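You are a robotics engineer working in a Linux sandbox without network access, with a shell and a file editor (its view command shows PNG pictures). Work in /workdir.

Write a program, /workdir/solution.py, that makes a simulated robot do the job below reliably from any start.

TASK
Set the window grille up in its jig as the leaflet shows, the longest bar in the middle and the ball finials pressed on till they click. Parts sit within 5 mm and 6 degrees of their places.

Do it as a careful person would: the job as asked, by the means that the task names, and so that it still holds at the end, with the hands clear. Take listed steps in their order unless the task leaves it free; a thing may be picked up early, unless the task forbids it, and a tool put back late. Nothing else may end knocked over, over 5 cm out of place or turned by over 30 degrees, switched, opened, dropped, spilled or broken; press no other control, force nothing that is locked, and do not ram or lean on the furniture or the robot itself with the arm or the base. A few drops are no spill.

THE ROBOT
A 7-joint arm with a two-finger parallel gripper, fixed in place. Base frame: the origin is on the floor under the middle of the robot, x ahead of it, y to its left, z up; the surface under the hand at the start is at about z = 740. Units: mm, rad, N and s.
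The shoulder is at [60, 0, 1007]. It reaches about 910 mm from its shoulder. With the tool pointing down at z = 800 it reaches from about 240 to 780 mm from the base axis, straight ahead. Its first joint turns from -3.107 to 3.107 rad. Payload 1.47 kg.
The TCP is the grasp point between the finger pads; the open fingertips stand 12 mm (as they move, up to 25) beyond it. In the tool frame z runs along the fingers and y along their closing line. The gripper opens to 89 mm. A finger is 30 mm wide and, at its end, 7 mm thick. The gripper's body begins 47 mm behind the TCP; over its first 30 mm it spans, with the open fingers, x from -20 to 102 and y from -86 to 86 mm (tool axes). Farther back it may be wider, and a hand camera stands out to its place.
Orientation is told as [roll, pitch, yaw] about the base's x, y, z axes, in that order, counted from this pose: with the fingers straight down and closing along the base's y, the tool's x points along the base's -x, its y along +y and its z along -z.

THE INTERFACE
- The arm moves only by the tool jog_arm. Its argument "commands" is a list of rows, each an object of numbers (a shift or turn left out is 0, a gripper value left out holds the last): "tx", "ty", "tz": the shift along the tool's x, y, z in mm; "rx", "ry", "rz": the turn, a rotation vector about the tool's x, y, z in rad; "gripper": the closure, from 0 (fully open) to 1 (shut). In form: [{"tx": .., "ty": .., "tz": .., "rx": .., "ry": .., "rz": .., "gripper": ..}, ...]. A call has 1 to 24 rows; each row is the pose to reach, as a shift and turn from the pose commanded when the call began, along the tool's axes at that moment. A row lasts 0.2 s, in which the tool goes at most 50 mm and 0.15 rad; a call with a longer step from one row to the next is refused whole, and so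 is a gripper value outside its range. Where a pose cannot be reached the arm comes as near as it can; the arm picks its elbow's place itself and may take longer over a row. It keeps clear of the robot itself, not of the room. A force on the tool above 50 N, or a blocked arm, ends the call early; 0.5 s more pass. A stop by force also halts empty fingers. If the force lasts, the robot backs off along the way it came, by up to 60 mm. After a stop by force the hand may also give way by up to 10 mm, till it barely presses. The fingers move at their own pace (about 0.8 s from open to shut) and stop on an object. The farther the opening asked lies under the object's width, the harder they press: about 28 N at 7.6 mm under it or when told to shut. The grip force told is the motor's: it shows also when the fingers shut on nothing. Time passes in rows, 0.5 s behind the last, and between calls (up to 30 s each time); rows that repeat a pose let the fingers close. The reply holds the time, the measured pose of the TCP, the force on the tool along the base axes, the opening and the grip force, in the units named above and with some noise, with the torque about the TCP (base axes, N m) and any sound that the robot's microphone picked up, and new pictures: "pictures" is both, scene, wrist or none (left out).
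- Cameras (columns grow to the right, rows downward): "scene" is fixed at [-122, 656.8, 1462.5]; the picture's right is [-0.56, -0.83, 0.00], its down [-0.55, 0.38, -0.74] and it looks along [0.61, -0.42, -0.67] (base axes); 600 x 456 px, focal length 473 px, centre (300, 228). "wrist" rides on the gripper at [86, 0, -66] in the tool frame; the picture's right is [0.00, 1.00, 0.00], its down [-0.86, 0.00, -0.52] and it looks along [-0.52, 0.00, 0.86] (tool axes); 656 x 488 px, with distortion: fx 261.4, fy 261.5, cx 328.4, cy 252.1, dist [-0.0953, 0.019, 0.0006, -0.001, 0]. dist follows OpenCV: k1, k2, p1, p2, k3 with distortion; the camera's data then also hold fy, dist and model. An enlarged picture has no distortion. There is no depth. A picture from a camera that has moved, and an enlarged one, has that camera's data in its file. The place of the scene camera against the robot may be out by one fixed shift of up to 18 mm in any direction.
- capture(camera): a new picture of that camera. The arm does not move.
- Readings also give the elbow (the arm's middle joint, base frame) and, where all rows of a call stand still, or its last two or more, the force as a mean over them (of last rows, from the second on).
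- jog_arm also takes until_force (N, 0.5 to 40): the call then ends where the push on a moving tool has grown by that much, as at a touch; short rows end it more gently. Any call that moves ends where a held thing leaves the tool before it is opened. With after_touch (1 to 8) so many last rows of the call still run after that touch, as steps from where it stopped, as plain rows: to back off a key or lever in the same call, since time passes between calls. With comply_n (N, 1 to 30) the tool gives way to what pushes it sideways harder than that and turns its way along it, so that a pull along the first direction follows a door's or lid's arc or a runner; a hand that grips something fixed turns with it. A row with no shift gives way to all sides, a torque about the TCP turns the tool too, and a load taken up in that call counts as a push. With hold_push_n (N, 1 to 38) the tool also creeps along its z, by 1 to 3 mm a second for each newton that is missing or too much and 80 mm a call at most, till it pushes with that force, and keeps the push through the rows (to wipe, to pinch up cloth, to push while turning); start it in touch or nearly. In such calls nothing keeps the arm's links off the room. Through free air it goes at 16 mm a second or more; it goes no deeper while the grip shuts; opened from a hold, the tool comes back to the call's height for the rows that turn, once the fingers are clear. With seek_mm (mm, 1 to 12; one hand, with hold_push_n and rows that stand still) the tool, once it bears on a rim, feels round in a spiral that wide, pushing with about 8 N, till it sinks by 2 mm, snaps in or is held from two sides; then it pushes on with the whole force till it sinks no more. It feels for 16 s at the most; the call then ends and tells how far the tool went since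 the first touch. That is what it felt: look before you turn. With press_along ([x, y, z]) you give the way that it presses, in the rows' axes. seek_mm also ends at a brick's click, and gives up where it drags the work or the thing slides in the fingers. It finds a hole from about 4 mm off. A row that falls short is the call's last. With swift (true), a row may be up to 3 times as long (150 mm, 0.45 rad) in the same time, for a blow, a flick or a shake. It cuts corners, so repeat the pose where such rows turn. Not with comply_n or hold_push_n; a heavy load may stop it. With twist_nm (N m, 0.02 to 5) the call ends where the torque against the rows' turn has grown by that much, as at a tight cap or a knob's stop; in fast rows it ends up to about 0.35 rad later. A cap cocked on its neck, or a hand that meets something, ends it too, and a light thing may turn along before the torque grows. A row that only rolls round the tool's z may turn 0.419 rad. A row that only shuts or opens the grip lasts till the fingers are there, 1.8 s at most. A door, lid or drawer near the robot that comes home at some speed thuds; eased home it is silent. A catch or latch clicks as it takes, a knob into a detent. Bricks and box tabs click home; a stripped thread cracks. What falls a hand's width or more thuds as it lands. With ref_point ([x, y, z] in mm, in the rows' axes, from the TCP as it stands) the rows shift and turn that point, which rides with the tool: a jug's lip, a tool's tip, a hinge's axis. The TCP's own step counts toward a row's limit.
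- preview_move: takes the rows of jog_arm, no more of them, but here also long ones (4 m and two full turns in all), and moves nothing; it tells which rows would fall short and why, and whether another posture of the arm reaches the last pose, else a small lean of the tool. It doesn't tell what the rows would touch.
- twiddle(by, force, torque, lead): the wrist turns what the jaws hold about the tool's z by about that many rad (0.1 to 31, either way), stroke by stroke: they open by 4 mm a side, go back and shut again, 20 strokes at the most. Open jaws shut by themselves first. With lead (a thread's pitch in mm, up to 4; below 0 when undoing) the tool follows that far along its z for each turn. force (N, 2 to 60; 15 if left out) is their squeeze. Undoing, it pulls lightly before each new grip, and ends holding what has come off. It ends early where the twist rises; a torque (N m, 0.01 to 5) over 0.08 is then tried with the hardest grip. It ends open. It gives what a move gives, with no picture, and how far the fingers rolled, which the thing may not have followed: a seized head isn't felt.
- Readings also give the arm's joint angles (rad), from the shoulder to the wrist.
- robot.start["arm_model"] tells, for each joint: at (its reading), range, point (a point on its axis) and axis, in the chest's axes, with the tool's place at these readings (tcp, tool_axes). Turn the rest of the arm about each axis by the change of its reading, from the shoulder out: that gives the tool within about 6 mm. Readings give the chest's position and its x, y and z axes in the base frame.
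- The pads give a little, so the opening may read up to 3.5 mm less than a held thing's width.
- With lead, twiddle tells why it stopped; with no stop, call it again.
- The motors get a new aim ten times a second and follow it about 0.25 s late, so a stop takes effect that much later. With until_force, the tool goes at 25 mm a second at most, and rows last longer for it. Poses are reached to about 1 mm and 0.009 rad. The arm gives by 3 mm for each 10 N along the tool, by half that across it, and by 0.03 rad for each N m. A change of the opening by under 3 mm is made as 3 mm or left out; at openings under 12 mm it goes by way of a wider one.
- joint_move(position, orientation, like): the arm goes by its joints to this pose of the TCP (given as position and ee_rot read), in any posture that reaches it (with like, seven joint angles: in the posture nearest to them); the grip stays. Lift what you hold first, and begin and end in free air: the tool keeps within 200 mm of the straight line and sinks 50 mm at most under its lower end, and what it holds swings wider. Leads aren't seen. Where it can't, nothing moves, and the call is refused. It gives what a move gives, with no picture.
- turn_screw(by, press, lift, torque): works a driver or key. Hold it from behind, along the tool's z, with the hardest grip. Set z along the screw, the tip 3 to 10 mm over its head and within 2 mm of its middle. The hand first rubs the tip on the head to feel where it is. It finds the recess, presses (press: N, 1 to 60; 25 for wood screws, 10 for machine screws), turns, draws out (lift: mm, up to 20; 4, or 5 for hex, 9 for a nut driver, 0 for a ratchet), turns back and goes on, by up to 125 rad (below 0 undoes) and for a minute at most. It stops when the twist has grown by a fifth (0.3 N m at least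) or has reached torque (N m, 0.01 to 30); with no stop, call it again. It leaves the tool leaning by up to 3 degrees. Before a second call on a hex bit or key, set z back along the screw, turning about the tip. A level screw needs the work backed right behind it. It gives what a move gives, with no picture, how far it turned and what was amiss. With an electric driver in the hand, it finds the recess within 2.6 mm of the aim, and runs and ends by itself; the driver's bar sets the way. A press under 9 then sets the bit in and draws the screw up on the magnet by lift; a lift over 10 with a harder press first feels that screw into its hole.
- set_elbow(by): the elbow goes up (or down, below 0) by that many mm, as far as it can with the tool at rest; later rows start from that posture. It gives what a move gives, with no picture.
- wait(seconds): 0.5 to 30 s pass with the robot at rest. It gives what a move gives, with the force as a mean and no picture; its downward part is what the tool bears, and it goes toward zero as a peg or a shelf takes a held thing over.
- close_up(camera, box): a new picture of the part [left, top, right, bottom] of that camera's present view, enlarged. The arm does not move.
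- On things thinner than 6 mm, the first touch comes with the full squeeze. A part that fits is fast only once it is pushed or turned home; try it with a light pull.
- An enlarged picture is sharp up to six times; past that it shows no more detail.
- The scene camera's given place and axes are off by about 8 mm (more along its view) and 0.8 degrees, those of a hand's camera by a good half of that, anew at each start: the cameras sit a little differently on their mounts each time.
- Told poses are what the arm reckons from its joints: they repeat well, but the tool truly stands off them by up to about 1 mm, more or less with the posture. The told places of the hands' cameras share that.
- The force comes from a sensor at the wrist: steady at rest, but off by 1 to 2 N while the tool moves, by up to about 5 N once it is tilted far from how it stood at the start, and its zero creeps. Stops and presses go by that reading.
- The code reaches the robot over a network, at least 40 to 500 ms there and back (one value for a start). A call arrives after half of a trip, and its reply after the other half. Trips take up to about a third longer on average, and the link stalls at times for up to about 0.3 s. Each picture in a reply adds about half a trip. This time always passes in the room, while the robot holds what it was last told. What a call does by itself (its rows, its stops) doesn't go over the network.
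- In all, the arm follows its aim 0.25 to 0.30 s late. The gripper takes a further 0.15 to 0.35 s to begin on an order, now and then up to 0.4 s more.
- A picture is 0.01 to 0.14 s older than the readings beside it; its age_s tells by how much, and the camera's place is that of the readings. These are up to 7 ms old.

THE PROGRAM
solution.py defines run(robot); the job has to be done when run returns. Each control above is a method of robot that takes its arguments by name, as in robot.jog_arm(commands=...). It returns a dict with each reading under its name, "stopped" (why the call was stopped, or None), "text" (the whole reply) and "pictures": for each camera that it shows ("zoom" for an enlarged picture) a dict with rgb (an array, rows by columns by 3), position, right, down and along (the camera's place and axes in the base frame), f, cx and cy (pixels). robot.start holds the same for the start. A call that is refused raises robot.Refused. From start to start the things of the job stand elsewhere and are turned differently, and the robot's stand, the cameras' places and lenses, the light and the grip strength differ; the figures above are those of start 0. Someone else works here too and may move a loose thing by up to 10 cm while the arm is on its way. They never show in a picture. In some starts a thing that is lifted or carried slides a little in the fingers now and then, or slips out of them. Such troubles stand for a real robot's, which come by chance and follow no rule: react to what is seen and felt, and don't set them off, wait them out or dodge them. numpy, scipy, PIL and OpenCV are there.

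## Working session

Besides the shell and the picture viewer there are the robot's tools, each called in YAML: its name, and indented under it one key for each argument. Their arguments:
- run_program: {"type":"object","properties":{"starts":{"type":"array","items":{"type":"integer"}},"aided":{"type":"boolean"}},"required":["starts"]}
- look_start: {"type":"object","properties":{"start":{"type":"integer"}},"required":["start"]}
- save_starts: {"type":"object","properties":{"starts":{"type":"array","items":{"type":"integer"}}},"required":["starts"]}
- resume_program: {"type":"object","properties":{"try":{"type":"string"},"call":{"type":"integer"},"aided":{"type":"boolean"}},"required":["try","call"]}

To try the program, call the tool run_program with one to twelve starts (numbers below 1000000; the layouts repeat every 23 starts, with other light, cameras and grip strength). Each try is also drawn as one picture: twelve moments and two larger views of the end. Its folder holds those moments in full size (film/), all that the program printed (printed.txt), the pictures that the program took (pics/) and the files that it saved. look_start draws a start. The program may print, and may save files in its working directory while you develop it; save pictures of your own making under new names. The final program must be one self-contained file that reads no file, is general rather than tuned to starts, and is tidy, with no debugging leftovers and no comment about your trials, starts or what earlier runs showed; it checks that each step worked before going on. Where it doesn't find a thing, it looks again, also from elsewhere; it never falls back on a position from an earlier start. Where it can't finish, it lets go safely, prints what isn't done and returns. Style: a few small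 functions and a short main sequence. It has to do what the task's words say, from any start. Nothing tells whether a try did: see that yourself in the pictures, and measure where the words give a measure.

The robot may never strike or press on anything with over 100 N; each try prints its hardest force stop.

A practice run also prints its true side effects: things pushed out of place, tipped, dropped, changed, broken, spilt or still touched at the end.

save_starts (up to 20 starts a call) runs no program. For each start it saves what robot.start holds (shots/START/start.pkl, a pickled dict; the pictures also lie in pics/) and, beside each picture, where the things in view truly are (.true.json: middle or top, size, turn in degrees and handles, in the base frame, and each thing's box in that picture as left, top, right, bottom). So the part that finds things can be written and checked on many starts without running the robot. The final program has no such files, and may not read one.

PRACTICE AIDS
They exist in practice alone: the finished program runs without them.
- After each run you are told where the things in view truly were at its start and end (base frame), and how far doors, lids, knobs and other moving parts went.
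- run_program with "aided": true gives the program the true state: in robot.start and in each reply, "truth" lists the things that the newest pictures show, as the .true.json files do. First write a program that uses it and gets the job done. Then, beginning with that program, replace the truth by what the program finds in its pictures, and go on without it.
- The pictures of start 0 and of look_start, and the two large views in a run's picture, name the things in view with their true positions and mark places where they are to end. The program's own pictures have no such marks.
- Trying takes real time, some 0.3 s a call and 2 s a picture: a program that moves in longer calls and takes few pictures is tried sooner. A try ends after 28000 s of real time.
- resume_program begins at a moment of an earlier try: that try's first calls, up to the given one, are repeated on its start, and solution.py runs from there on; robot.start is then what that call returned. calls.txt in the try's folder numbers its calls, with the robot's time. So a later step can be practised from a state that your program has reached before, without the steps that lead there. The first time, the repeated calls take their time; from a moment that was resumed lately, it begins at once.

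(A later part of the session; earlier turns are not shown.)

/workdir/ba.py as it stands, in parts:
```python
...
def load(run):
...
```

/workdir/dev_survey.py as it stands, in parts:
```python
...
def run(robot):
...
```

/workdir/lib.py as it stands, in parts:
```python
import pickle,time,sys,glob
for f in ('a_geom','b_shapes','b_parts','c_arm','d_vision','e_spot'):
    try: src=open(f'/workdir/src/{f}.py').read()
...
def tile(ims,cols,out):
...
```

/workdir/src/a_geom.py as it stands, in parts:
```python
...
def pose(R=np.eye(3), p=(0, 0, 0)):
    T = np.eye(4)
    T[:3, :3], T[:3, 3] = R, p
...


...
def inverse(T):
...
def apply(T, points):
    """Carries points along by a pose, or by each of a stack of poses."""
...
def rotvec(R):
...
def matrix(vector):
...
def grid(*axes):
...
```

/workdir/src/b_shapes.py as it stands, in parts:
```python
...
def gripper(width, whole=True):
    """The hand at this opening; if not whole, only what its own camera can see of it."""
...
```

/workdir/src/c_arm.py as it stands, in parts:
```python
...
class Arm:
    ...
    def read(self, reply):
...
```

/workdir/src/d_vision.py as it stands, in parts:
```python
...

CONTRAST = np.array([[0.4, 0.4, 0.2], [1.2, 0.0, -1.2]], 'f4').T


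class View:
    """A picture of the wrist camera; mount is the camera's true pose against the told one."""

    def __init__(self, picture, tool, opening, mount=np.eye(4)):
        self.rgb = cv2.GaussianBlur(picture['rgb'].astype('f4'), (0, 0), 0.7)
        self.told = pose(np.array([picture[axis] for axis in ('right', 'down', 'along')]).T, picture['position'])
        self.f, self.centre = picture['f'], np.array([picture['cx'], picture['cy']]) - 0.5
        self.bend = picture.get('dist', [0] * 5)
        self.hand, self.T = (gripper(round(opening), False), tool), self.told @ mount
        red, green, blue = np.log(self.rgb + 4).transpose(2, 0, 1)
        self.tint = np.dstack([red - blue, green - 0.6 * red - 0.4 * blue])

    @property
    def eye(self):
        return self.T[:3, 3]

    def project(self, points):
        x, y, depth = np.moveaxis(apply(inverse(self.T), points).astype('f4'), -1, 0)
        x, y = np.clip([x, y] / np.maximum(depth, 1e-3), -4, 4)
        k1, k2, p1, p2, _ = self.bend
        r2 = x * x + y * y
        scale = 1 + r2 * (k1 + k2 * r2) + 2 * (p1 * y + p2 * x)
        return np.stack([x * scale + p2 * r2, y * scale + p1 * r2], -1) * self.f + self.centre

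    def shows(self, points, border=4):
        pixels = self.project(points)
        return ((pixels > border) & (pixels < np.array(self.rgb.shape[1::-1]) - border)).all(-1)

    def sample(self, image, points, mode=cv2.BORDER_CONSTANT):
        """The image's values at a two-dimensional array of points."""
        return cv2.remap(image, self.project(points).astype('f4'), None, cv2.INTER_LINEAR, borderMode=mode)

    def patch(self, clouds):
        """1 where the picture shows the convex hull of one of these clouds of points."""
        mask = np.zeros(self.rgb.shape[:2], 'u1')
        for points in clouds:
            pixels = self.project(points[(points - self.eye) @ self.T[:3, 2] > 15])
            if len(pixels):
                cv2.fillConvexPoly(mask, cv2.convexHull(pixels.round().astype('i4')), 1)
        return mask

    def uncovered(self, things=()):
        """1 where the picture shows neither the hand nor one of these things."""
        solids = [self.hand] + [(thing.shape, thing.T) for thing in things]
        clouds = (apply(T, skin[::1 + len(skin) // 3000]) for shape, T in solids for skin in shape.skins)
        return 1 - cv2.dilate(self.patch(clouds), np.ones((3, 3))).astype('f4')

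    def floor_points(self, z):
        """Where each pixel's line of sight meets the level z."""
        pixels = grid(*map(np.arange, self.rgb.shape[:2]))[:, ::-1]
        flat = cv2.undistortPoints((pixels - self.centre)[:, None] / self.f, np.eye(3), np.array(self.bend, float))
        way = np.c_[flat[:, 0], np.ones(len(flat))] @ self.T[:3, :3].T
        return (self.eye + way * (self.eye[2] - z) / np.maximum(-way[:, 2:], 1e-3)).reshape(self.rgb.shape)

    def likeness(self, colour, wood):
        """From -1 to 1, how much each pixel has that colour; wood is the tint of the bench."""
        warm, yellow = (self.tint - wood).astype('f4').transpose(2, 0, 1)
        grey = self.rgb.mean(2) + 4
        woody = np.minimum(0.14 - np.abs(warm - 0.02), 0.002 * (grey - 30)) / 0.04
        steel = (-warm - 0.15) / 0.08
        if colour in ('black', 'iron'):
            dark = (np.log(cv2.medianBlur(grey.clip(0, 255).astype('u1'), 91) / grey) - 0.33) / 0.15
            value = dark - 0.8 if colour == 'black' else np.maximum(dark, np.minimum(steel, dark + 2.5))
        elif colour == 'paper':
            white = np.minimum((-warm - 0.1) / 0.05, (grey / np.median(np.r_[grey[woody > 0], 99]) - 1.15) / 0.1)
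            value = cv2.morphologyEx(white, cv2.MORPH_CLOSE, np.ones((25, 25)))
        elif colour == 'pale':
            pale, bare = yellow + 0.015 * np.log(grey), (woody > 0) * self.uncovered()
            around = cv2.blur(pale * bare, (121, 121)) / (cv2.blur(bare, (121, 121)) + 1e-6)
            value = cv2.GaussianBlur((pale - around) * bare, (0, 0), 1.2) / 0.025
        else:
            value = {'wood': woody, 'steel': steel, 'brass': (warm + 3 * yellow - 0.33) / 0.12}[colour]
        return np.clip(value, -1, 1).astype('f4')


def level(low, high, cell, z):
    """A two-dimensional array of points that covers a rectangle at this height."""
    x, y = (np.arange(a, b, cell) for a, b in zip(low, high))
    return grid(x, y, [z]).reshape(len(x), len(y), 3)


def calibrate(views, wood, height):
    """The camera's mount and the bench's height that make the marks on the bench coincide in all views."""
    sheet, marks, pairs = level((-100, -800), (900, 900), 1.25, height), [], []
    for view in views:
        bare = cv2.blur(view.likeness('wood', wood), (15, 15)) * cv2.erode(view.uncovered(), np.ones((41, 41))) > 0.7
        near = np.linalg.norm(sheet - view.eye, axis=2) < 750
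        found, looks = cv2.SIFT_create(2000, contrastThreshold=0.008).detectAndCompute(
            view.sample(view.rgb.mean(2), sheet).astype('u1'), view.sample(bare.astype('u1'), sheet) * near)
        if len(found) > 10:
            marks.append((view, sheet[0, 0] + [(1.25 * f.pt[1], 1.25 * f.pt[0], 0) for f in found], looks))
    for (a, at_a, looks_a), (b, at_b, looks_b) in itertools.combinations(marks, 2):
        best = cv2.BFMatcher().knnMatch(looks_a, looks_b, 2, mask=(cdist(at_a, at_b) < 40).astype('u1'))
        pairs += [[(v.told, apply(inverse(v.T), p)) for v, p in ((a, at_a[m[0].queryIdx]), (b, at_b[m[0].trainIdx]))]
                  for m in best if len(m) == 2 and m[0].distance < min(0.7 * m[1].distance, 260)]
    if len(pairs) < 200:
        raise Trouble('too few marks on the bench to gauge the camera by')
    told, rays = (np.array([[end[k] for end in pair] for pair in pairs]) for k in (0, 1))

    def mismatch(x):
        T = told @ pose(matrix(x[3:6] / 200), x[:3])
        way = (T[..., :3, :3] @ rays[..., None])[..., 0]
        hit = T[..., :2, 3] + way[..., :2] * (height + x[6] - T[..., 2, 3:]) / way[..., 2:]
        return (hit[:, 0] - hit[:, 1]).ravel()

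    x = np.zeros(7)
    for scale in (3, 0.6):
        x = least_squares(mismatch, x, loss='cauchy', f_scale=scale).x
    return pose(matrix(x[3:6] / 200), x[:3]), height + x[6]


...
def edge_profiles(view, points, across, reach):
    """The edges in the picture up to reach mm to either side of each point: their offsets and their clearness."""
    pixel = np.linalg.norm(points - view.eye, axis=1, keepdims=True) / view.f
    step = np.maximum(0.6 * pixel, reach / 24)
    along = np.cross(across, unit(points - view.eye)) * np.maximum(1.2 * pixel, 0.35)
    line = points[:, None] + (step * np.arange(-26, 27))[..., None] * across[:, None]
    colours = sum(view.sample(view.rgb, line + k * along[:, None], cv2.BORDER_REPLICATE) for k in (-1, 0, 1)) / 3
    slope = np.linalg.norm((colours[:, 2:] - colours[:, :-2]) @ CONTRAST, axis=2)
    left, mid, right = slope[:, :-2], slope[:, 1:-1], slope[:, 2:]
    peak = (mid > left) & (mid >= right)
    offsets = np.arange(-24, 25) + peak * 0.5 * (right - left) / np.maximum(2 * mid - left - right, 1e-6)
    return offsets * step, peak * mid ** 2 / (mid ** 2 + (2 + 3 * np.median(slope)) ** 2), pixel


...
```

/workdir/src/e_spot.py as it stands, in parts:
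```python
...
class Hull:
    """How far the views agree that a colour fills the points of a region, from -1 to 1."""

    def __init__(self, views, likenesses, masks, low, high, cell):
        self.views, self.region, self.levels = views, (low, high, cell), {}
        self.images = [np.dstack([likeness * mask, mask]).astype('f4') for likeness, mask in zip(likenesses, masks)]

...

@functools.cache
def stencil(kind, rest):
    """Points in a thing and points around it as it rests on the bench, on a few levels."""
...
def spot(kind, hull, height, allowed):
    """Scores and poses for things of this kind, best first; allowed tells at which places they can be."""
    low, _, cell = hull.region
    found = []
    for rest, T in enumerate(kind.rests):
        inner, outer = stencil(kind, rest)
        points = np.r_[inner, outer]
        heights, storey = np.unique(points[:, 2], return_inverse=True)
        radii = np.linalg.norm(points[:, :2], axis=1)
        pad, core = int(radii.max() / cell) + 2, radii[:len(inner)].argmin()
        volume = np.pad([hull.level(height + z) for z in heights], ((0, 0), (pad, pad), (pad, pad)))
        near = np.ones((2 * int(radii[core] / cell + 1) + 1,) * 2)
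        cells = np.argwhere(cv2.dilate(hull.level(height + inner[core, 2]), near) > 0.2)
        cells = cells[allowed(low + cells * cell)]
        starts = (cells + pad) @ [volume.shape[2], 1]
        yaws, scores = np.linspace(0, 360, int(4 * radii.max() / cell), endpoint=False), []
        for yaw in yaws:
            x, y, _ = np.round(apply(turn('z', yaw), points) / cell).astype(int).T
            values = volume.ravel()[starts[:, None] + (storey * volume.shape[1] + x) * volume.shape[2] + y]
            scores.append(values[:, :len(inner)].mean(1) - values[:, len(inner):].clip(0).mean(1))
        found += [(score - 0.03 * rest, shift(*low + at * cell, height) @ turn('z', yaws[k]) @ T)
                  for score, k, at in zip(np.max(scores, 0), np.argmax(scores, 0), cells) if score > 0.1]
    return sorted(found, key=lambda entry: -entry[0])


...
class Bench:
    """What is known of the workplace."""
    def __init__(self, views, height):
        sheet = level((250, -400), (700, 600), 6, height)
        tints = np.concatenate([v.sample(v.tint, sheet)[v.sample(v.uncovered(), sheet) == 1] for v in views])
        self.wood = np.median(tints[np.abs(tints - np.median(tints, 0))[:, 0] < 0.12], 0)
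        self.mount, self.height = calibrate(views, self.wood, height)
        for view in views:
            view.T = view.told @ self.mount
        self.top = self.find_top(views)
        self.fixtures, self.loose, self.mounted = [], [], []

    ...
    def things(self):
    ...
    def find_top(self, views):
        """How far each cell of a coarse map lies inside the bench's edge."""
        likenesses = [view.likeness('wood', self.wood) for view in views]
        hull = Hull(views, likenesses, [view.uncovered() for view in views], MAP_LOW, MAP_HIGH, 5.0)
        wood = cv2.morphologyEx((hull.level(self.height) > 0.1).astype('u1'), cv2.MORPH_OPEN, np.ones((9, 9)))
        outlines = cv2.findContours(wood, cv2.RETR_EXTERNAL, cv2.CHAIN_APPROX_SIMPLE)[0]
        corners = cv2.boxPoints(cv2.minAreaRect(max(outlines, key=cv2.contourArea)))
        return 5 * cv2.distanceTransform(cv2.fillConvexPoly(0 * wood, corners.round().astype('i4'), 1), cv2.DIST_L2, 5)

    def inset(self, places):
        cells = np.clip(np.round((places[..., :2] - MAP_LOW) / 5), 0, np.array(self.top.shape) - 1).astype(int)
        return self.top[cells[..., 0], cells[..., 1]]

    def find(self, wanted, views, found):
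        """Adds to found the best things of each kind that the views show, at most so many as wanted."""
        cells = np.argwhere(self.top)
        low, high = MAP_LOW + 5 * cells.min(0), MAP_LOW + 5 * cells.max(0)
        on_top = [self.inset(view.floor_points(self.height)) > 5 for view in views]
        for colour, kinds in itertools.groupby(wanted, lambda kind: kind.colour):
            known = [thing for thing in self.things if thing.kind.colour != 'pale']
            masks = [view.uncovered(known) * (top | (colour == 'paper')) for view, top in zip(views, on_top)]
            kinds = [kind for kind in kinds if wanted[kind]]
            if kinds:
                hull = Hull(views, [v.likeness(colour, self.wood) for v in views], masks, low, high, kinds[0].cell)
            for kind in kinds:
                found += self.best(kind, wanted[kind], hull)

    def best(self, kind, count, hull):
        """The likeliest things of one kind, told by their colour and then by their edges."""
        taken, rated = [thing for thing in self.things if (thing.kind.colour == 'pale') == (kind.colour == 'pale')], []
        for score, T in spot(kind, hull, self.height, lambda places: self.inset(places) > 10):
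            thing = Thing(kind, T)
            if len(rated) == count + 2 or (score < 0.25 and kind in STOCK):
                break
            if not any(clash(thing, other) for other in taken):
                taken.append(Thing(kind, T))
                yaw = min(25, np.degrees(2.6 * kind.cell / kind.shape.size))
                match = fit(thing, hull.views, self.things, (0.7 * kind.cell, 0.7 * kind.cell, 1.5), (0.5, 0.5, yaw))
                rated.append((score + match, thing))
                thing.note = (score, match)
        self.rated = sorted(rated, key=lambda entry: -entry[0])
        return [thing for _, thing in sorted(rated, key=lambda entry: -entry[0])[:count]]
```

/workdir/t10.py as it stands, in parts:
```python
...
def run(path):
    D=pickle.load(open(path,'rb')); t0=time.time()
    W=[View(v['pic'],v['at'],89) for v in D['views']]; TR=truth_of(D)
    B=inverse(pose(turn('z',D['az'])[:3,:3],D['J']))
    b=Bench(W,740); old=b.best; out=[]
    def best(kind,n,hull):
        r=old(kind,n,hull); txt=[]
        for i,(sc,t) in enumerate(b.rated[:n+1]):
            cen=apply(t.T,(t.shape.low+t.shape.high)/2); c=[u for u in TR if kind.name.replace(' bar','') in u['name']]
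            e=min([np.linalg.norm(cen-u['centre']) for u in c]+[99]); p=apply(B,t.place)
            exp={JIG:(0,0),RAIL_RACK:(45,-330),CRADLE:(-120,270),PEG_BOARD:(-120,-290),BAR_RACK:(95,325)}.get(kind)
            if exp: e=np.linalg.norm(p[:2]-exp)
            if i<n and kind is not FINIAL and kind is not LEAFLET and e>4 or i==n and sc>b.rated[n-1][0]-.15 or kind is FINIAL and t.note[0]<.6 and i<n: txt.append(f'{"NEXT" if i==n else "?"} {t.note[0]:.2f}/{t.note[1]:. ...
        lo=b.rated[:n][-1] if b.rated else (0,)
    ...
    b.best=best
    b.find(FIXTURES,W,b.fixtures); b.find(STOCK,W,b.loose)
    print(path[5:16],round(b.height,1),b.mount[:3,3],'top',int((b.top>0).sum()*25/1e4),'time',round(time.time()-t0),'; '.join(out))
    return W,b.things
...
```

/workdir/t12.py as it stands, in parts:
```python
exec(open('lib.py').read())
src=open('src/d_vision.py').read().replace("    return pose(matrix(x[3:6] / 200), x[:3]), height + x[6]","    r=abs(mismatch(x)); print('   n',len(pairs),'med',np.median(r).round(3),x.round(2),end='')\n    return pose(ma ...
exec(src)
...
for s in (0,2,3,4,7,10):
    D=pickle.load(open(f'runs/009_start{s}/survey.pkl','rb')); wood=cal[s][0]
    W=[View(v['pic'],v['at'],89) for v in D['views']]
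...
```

```bash
cd /workdir && python3 - <<'E'
s=open('src/d_vision.py').read()
a=s.index("class View:"); b=s.index("    def likeness(")
s=s[:a]+'''class View:
    """A picture of the wrist camera, rid of its distortion; mount is the camera's true pose against the told one."""

    def __init__(self, picture, tool, opening, mount=np.eye(4)):
        self.f, rgb = picture['f'], picture['rgb']
        self.K = lens(picture)
        if 'dist' in picture:
            self.K[:2, 2] *= 1.08
            maps = cv2.initUndistortRectifyMap(lens(picture), np.array(picture['dist']), None, self.K,
                                               (int(1.08 * rgb.shape[1]), int(1.08 * rgb.shape[0])), cv2.CV_32FC1)
            rgb = cv2.remap(rgb, *maps, cv2.INTER_CUBIC, borderMode=cv2.BORDER_REPLICATE)
        self.rgb = cv2.GaussianBlur(rgb.astype('f4'), (0, 0), 0.7)
        self.told = camera_pose(picture)
        self.hand, self.T = (gripper(round(opening), False), tool), self.told @ mount

    @property
    def eye(self):
        return self.T[:3, 3]

    @property
    def tint(self):
        """Each pixel's warmth and yellowness."""
        return np.log(self.rgb + 4) @ np.array([[1, 0, -1], [-0.6, 1, -0.4]], 'f4').T

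    def project(self, points):
        seen = apply(inverse(self.T), points) @ self.K.T
        return np.clip(seen[..., :2] / np.maximum(seen[..., 2:], 1e-3), -2e4, 2e4).astype('f4')

    def shows(self, points, border=4):
        pixels = self.project(points)
        return ((pixels > border) & (pixels < np.array(self.rgb.shape[1::-1]) - border)).all(-1)

    def onto(self, image, low, high, cell, z):
        """The image as it falls on a rectangle at the level z; rows run along x and columns along y."""
        plane = np.array([[0, cell, low[0]], [cell, 0, low[1]], [0, 0, z], [0, 0, 1]])
        size = [int((b - a) / cell) for a, b in zip(low, high)][::-1]
        return cv2.warpPerspective(image, self.K @ inverse(self.T)[:3] @ plane, size,
                                   flags=cv2.INTER_LINEAR | cv2.WARP_INVERSE_MAP)

    def floor_points(self, z):
        """Where each pixel's line of sight meets the level z."""
        way = grid(*map(np.arange, self.rgb.shape[:2]), [1])[:, [1, 0, 2]] @ (self.T[:3, :3] @ np.linalg.inv(self.K)).T
        return (self.eye + way * (self.eye[2] - z) / np.maximum(-way[:, 2:], 1e-3)).reshape(self.rgb.shape)

    def uncovered(self, things=()):
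        """1 where the picture shows neither the hand nor one of these things."""
        mask = np.ones(self.rgb.shape[:2], 'f4')
        for shape, T in [self.hand] + [(thing.shape, thing.T) for thing in things]:
            for skin in shape.skins:
                points = apply(T, skin[::1 + len(skin) // 2000])
                pixels = self.project(points[(points - self.eye) @ self.T[:3, 2] > 15])
                if len(pixels):
                    cv2.fillConvexPoly(mask, cv2.convexHull(pixels.round().astype('i4')), 0)
        return cv2.erode(mask, np.ones((3, 3)))

'''+s[b:]
s=s.replace("CONTRAST = np.array([[0.4, 0.4, 0.2], [1.2, 0.0, -1.2]], 'f4').T\n","""CONTRAST = np.array([[0.4, 0.4, 0.2], [1.2, 0.0, -1.2]], 'f4').T


def lens(picture):
    return np.array([[picture['f'], 0, picture['cx'] - 0.5], [0, picture.get('fy', picture['f']), picture['cy'] - 0.5],
                     [0, 0, 1]])


def camera_pose(picture):
    return pose(matrix(rotvec(np.array([picture[axis] for axis in ('right', 'down', 'along')]).T)), picture['position'])
""")
a=s.index("def level("); b=s.index("    for (a, at_a, looks_a)")
s=s[:a]+'''def calibrate(views, wood, height):
    """The camera's mount and the bench's height that make the marks on the bench coincide in all views."""
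    marks, pairs = [], []
    for view in views:
        sheet = (view.eye[:2] - 550, view.eye[:2] + 550, 1.25, height)
        bare = cv2.blur(view.likeness('wood', wood), (15, 15)) * cv2.erode(view.uncovered(), np.ones((41, 41))) > 0.7
        found, looks = cv2.SIFT_create(2000, contrastThreshold=0.008).detectAndCompute(
            view.onto(view.rgb.mean(2), *sheet).astype('u1'), view.onto(bare.astype('u1'), *sheet))
        if len(found) > 10:
            marks.append((view, np.array([[*sheet[0] + 1.25 * np.flip(f.pt), height] for f in found]), looks))
'''+s[b:]
s=s.replace("""sum(view.sample(view.rgb, line + k * along[:, None], cv2.BORDER_REPLICATE) for k in (-1, 0, 1)) / 3""","""sum(cv2.remap(view.rgb, view.project(line + k * along[:, None]), None, cv2.INTER_LINEAR,
                            borderMode=cv2.BORDER_REPLICATE) for k in (-1, 0, 1)) / 3""")
s=s.replace("'brass': (warm + 3 * yellow - 0.33) / 0.12","'brass': (warm + 8 * yellow - 0.52) / 0.2")
s=s.replace("pale, bare = yellow + 0.015 * np.log(grey), ","pale, bare = yellow + 0.01 * np.log(grey), ")
open('src/d_vision.py','w').write(s)

s=open('src/e_spot.py').read()
a=s.index("    def __init__(self, views, likenesses"); b=s.index("@functools.cache\ndef stencil")
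s=s[:a]+'''    def __init__(self, views, weights, colour, wood, low, high, cell):
        self.views, self.region, self.images = views, (low, high, cell), []
        for view, weight in zip(views, weights):
            likeness = view.likeness(colour, wood)
            self.images.append(np.dstack([np.minimum(likeness, 1.5 * likeness) * weight, weight]).astype('f4'))
        self.level = functools.cache(self.level)

    def level(self, z):
        total = sum(view.onto(image, *self.region, z) for view, image in zip(self.views, self.images))
        return np.maximum(total[..., 0] / np.maximum(total[..., 1], 1), -1)


'''+s[b:]
s=s.replace("near = np.ones((2 * int(radii[core] / cell + 1) + 1,) * 2)","near = np.ones((2 * int(max(radii[core], kind.shape.size / 16) / cell + 1) + 1,) * 2)")
s=s.replace("""        sheet = level((250, -400), (700, 600), 6, height)
        tints = np.concatenate([v.sample(v.tint, sheet)[v.sample(v.uncovered(), sheet) == 1] for v in views])
""","""        sheet = ((250, -400), (700, 600), 6, height)
        tints = np.concatenate([v.onto(v.tint, *sheet)[v.onto(v.uncovered(), *sheet) > 0.99] for v in views])
""")
s=s.replace("""        likenesses = [view.likeness('wood', self.wood) for view in views]
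        hull = Hull(views, likenesses, [view.uncovered() for view in views], MAP_LOW, MAP_HIGH, 5.0)
        wood = cv2.morphologyEx((hull.level(self.height) > 0.1).astype('u1'), cv2.MORPH_OPEN, np.ones((9, 9)))
""","""        weights = [view.uncovered() * self.sharpness(view) for view in views]
        hull = Hull(views, weights, 'wood', self.wood, MAP_LOW, MAP_HIGH, 5.0)
        wood = cv2.morphologyEx((hull.level(self.height) > 0.3).astype('u1'), cv2.MORPH_OPEN, np.ones((13, 13)))
""")
s=s.replace("""    def inset(self, places):""","""    def sharpness(self, view):
        return np.minimum(500 ** 2 / ((view.floor_points(self.height) - view.eye) ** 2).sum(2), 1)

    def inset(self, places):""")
a=s.index("        on_top = [self.inset"); b=s.index("    def best(")
s=s[:a]+'''        anywhere = [self.sharpness(view) for view in views]
        on_top = [w * (self.inset(view.floor_points(self.height)) > 5) for view, w in zip(views, anywhere)]
        for colour, kinds in itertools.groupby([kind for kind in wanted if wanted[kind]], lambda kind: kind.colour):
            known, kinds = [thing for thing in self.things if thing.kind.colour != 'pale'], list(kinds)
            weights = [v.uncovered(known) * w for v, w in zip(views, anywhere if colour == 'paper' else on_top)]
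            hull = Hull(views, weights, colour, self.wood, low, high, kinds[0].cell)
            for kind in kinds:
                found += self.best(kind, wanted[kind], hull)

'''+s[b:]
s=s.replace("self.inset(places) > 10","self.inset(places) > 18")
open('src/e_spot.py','w').write(s)
s=open('lib.py').read().replace("'e_spot')","'e_spot','f_plan','g_work','h_main')"); open('lib.py','w').write(s)
E
export OMP_NUM_THREADS=1; (python3 t10.py 009 0 1 2 3 4 5 > v/o1.txt 2>&1 &  python3 t10.py 009 6 7 8 9 10 11 > v/o2.txt 2>&1; wait); cat v/o1.txt v/o2.txt | cut -c1-900
```

```text
009_start0/ 739.3 [-4.46 -2.75 -4.41] top 72 time 72 leaflet 1/1 1.20>0.52 ; jig 1/1 0.99>0.51 ; rail rack 1/1 0.37>0.00 ? 0.11/0.27 e258 [-200. -251.   -1.]; ring cradle 1/1 1.00>0.53 ; peg board 1/1 0.55>0.42 ? 0.33/0.21 e647 [102. 318.   0.] NEXT 0.14/0.28 e1028 [243. 672.  -1.]; bar rack 1/1 0.43>0.37 ? 0.23/0.20 e113 [ 95. 438.   0.] NEXT 0.13/0.24 e376 [235. 673.   1.]; rail 2/3 0.42>0.00 ? 0.30/0.12 e99 [ 326. -139.   26.] ? 0.29/0.14 e99 [ 314. -140.    5.]; long bar 1/1 1.03>0.63 ; medium bar 2/2 0.54>0.00 ? 0.27/0.27 e93 [ 95. 232. 219.]; short bar 1/2 0.59>0.00 ; finial 3/5 1.01>0.00 ; sleeve 3/3 0.98>0.45 ; ring 4/4 1.11>1.10 ? 0.65/0.46 e99 [  -9. -247.   22.] NEXT 0.63/0.47 e1 [-199.  199.   22.]
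009_start1/ 739.8 [  2.14   3.37 -13.83] top 101 time 90 leaflet 1/1 1.19>0.54 ; jig 1/1 1.00>0.51 ; rail rack 0/1 0.00>0.00 ; ring cradle 1/1 1.00>0.71 ; peg board 1/1 1.00>0.59 ; bar rack 1/1 0.75>0.42 ? 0.48/0.27 e4 [ 96. 329.   2.]; rail 3/3 1.50>0.98 ; long bar 1/1 1.10>0.62 ; medium bar 2/2 0.65>0.00 ? 0.35/0.30 e95 [ 95. 230. 220.]; short bar 1/2 0.62>0.00 ; finial 5/5 1.08>0.75 ; sleeve 3/3 1.05>0.59 ; ring 4/4 1.14>0.58 
009_start2/ 739.5 [ 1.13 -4.22  3.09] top 75 time 65 leaflet 1/1 1.14>0.54 ; jig 1/1 0.99>0.50 ; rail rack 0/1 0.00>0.00 ; ring cradle 1/1 1.02>0.65 ; peg board 1/1 0.87>0.53 ? 0.42/0.45 e48 [-120. -242.    0.]; bar rack 1/1 0.73>0.37 ; rail 3/3 1.17>0.72 ; long bar 1/1 1.27>0.71 ; medium bar 1/2 0.89>0.00 ; short bar 1/2 0.87>0.00 ; finial 4/5 0.95>0.00 ; sleeve 3/3 0.68>0.53 ? 0.51/0.18 e99 [105. 463.  29.]; ring 4/4 0.96>0.57 
009_start3/ 739.0 [ 5.22 -1.3   0.65] top 103 time 78 leaflet 1/1 1.16>0.53 ; jig 1/1 0.90>0.45 ; rail rack 0/1 0.00>0.00 ; ring cradle 1/1 0.90>0.50 ; peg board 1/1 0.79>0.52 ; bar rack 1/1 0.66>0.42 ; rail 3/3 1.51>0.98 ; long bar 1/1 0.88>0.67 ; medium bar 2/2 0.58>0.00 ? 0.35/0.36 e99 [409. 706.   5.]; short bar 1/2 0.73>0.00 ; finial 5/5 0.84>0.81 NEXT 0.53/0.28 e99 [ 196. -702.   12.]; sleeve 3/3 0.81>0.79 NEXT 0.54/0.25 e99 [120. 413.  28.]; ring 4/4 1.01>0.62 
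009_start4/ 738.7 [ 2.31 -1.33 12.9 ] top 99 time 76 leaflet 1/1 0.50>0.48 NEXT 0.30/0.17 e99 [ 424. -154.    2.]; jig 1/1 0.92>0.48 ; rail rack 1/1 0.33>0.30 ? 0.12/0.21 e705 [-201.  331.   -3.] NEXT 0.11/0.19 e265 [-201. -232.   -0.]; ring cradle 1/1 0.65>0.62 ? 0.34/0.31 e584 [-122. -314.   -3.] NEXT 0.30/0.31 e77 [-121.  193.   -1.]; peg board 1/1 0.64>0.62 ? 0.32/0.32 e477 [-121.  187.   -2.] NEXT 0.43/0.19 e645 [102. 315.  -0.]; bar rack 1/1 0.77>0.42 ; rail 3/3 1.41>0.94 ; long bar 1/1 1.14>0.00 ; medium bar 1/2 0.70>0.00 ; short bar 0/2 0.00>0.00 ; finial 5/5 0.89>0.00 ? 0.52/0.38 e99 [-164. -343.    9.] ? 0.56/0.33 e99 [-204. -290.    9.]; sleeve 3/3 0.70>0.62 NEXT 0.38/0.24 e99 [123. 412.  29.]; ring 4/4 0.99>0.91 NEXT 0.56/0.35 e99 [ 187. -403.   25.]
009_start5/ 739.6 [-1.83  0.9  -1.78] top 74 time 69 leaflet 1/1 0.33>0.27 NEXT 0.11/0.16 e99 [ 322. -222.    2.]; jig 1/1 0.98>0.52 ; rail rack 1/1 0.31>0.00 ? 0.10/0.21 e719 [-201.  346.   -1.]; ring cradle 1/1 0.65>0.54 ? 0.32/0.33 e76 [-121.  194.   -1.] NEXT 0.25/0.28 e574 [-120. -304.   -0.]; peg board 1/1 0.68>0.55 ? 0.30/0.39 e19 [-121. -309.   -3.] NEXT 0.35/0.20 e647 [102. 317.   1.]; bar rack 1/1 0.70>0.38 ? 0.48/0.22 e13 [ 96. 312.   1.]; rail 3/3 0.73>0.56 ? 0.43/0.46 e13 [ -10. -317.   26.] ? 0.43/0.40 e25 [  45. -305.   26.] ? 0.40/0.32 e26 [ 103. -305.   25.]; long bar 1/1 0.92>0.78 NEXT 0.48/0.29 e99 [400. 705.   6.]; medium bar 2/2 0.70>0.60 ? 0.45/0.29 e99 [379. 704.   6.] NEXT 0.32/0.28 e99 [126. 698.  13.]; short bar 2/2 0.71>0.00 ? 0.43/0.28 e99 [145. 697.  14.]; finial 3/5 0.60>0.00 ? 0.42/0.18 e99 [-119. -289.   23.]; sleeve 3/3 0.91>0.73 ; ring 4/4 0.98>0.70 
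009_start6/ 739.9 [ 0.9  -2.57 -4.49] top 99 time 86 leaflet 1/1 1.14>0.51 ; jig 1/1 1.02>0.56 ; rail rack 1/1 0.52>0.36 ; ring cradle 1/1 1.08>0.69 ; peg board 1/1 1.07>0.56 ; bar rack 1/1 0.74>0.37 ; rail 3/3 1.55>0.97 ; long bar 1/1 1.28>0.00 ; medium bar 2/2 0.66>0.00 ? 0.28/0.47 e95 [ 96. 230. 220.]; short bar 0/2 0.00>0.00 ; finial 5/5 0.97>0.00 ; sleeve 3/3 1.01>0.51 ; ring 4/4 1.13>0.63 
009_start7/ 740.0 [ 3.82  0.63 -2.93] top 101 time 87 leaflet 1/1 1.10>0.52 ; jig 1/1 0.99>0.49 ; rail rack 1/1 0.43>0.00 ; ring cradle 1/1 0.97>0.68 ; peg board 1/1 0.99>0.55 ; bar rack 1/1 0.68>0.36 ? 0.47/0.21 e6 [ 95. 331.   2.]; rail 3/3 1.47>0.96 ; long bar 1/1 1.27>0.62 ; medium bar 2/2 0.58>0.00 ? 0.28/0.30 e95 [ 95. 229. 219.]; short bar 0/2 0.00>0.00 ; finial 5/5 0.92>0.60 ; sleeve 3/3 0.84>0.59 ; ring 4/4 0.90>0.60 
009_start8/ 739.8 [-8.05 -6.52 -1.45] top 68 time 63 leaflet 1/1 0.31>0.29 NEXT 0.11/0.18 e99 [ 403. -205.    3.]; jig 1/1 1.01>0.53 ; rail rack 0/1 0.00>0.00 ; ring cradle 1/1 1.06>0.59 ; peg board 1/1 0.67>0.30 ? 0.40/0.27 e643 [ 88. 318.   1.]; bar rack 1/1 0.39>0.39 ? 0.16/0.23 e251 [-117.  458.   -1.] NEXT 0.15/0.23 e146 [ 94. 471.   0.]; rail 3/3 0.51>0.46 ? 0.32/0.30 e99 [ 231. -248.   25.] ? 0.34/0.22 e99 [ 326. -228.   25.] ? 0.35/0.16 e99 [ 397. -219.   27.] NEXT 0.27/0.19 e99 [ 262. -245.   26.]; long bar 1/1 1.00>0.65 ; medium bar 2/2 0.49>0.00 ? 0.26/0.24 e99 [ -9. 431. 220.]; short bar 1/2 0.76>0.00 ; finial 2/5 1.15>0.00 ; sleeve 3/3 0.96>0.53 ; ring 4/4 1.11>1.11 ? 0.68/0.44 e99 [  53. -242.   23.] NEXT 0.71/0.40 e99 [  -9. -242.   22.]
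009_start9/ 739.5 [ 2.87 -2.59  0.27] top 99 time 84 leaflet 1/1 0.56>0.54 NEXT 0.32/0.22 e99 [ 396. -276.    3.]; jig 1/1 0.96>0.51 ; rail rack 1/1 0.34>0.32 ? 0.10/0.24 e717 [-200.  344.   -0.] NEXT 0.11/0.21 e274 [-201. -210.    0.]; ring cradle 1/1 0.71>0.68 ? 0.38/0.33 e531 [-121. -261.   -2.] NEXT 0.31/0.38 e77 [-120.  193.   -0.]; peg board 1/1 0.72>0.57 ? 0.33/0.39 e494 [-121.  204.   -1.] NEXT 0.35/0.22 e641 [ 90. 315.   0.]; bar rack 1/1 0.74>0.38 ; rail 3/3 1.45>1.02 ; long bar 1/1 1.22>0.69 ; medium bar 1/2 0.80>0.00 ; short bar 2/2 0.68>0.00 ; finial 5/5 1.03>0.00 ; sleeve 3/3 0.98>0.60 ; ring 4/4 0.95>0.83 NEXT 0.51/0.32 e99 [ 247. -450.   23.]
009_start10 739.1 [-1.49  2.65 -4.99] top 71 time 56 leaflet 1/1 0.81>0.56 ; jig 1/1 0.87>0.45 ; rail rack 0/1 0.00>0.00 ; ring cradle 1/1 0.87>0.52 ; peg board 1/1 0.60>0.44 ? 0.35/0.25 e641 [ 89. 316.  -1.]; bar rack 1/1 0.53>0.29 ? 0.27/0.27 e637 [-116. -276.   -1.]; rail 3/3 0.45>0.38 ? 0.37/0.17 e99 [ 321. -105.   25.] ? 0.26/0.20 e99 [ 333. -117.    2.] ? 0.37/0.08 e99 [263. -81.  25.] NEXT 0.29/0.09 e99 [259. -85.   2.]; long bar 1/1 1.19>0.57 ; medium bar 1/2 0.89>0.00 ; short bar 1/2 0.85>0.00 ; finial 2/5 1.18>0.00 ; sleeve 3/3 0.94>0.47 ; ring 4/4 1.10>1.06 ? 0.63/0.47 e99 [  50. -245.   25.] ? 0.69/0.41 e99 [  -9. -244.   21.] NEXT 0.58/0.48 e1 [-108.  343.   34.]
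009_start11 739.9 [-2.15 -2.79  0.69] top 77 time 72 leaflet 1/1 1.13>0.50 ; jig 1/1 1.00>0.48 ; rail rack 1/1 0.47>0.00 ; ring cradle 1/1 1.02>0.58 ; peg board 1/1 0.90>0.56 ; bar rack 1/1 0.75>0.39 ? 0.48/0.27 e13 [ 97. 312.   1.]; rail 3/3 1.22>0.66 ; long bar 1/1 1.01>0.56 ; medium bar 2/2 0.63>0.00 ? 0.30/0.33 e95 [ 96. 229. 219.]; short bar 0/2 0.00>0.00 ; finial 4/5 0.94>0.00 ; sleeve 3/3 1.11>0.77 ; ring 4/4 1.06>0.66 
```

```bash
cd /workdir && export OMP_NUM_THREADS=1; cat > t11.py <<'E'
exec(open('lib.py').read())
import cProfile,pstats
ims=[]
for s in (4,5,9):
    D=pickle.load(open(f'runs/009_start{s}/survey.pkl','rb'))
    W=[View(v['pic'],v['at'],89) for v in D['views']]; b=Bench(W,740)
    lo,hi=np.array([0.,-850]),np.array([1100.,900])
    for col,z in (('wood',0),('pale',9),('paper',120)):
        H=Hull(W,[v.uncovered()*b.sharpness(v) for v in W],col,b.wood,lo,hi,3.0).level(b.height+z)
        ims.append(np.repeat(np.clip(128+120*H[::-1,::-1],0,255).astype('u1')[...,None],3,2))
tile(ims,3,'v/a.png')
cProfile.run('b.find(FIXTURES,W,b.fixtures); b.find(STOCK,W,b.loose)','v/prof')
pstats.Stats('v/prof').sort_stats('tottime').print_stats(9)
E
python3 t11.py | tail -16 | cut -c1-150
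```

```text
   Ordered by: internal time
   List reduced from 295 to 9 due to restriction <9>

   ncalls  tottime  percall  cumtime  percall filename:lineno(function)
       13   38.375    2.952   53.893    4.146 e_spot:35(spot)
   179407   14.771    0.000   14.771    0.000 {method 'reduce' of 'numpy.ufunc' objects}
      129    5.186    0.040   34.215    0.265 d_vision:165(align)
    43077    3.987    0.000    4.121    0.000 a_geom:48(apply)
    11788    3.813    0.000   14.861    0.001 b_shapes:86(holds)
     1032    2.803    0.003   22.246    0.022 d_vision:125(hidden)
    35364    2.462    0.000    6.415    0.000 b_shapes:88(<genexpr>)
       28    1.491    0.053    1.678    0.060 e_spot:20(stencil)
```

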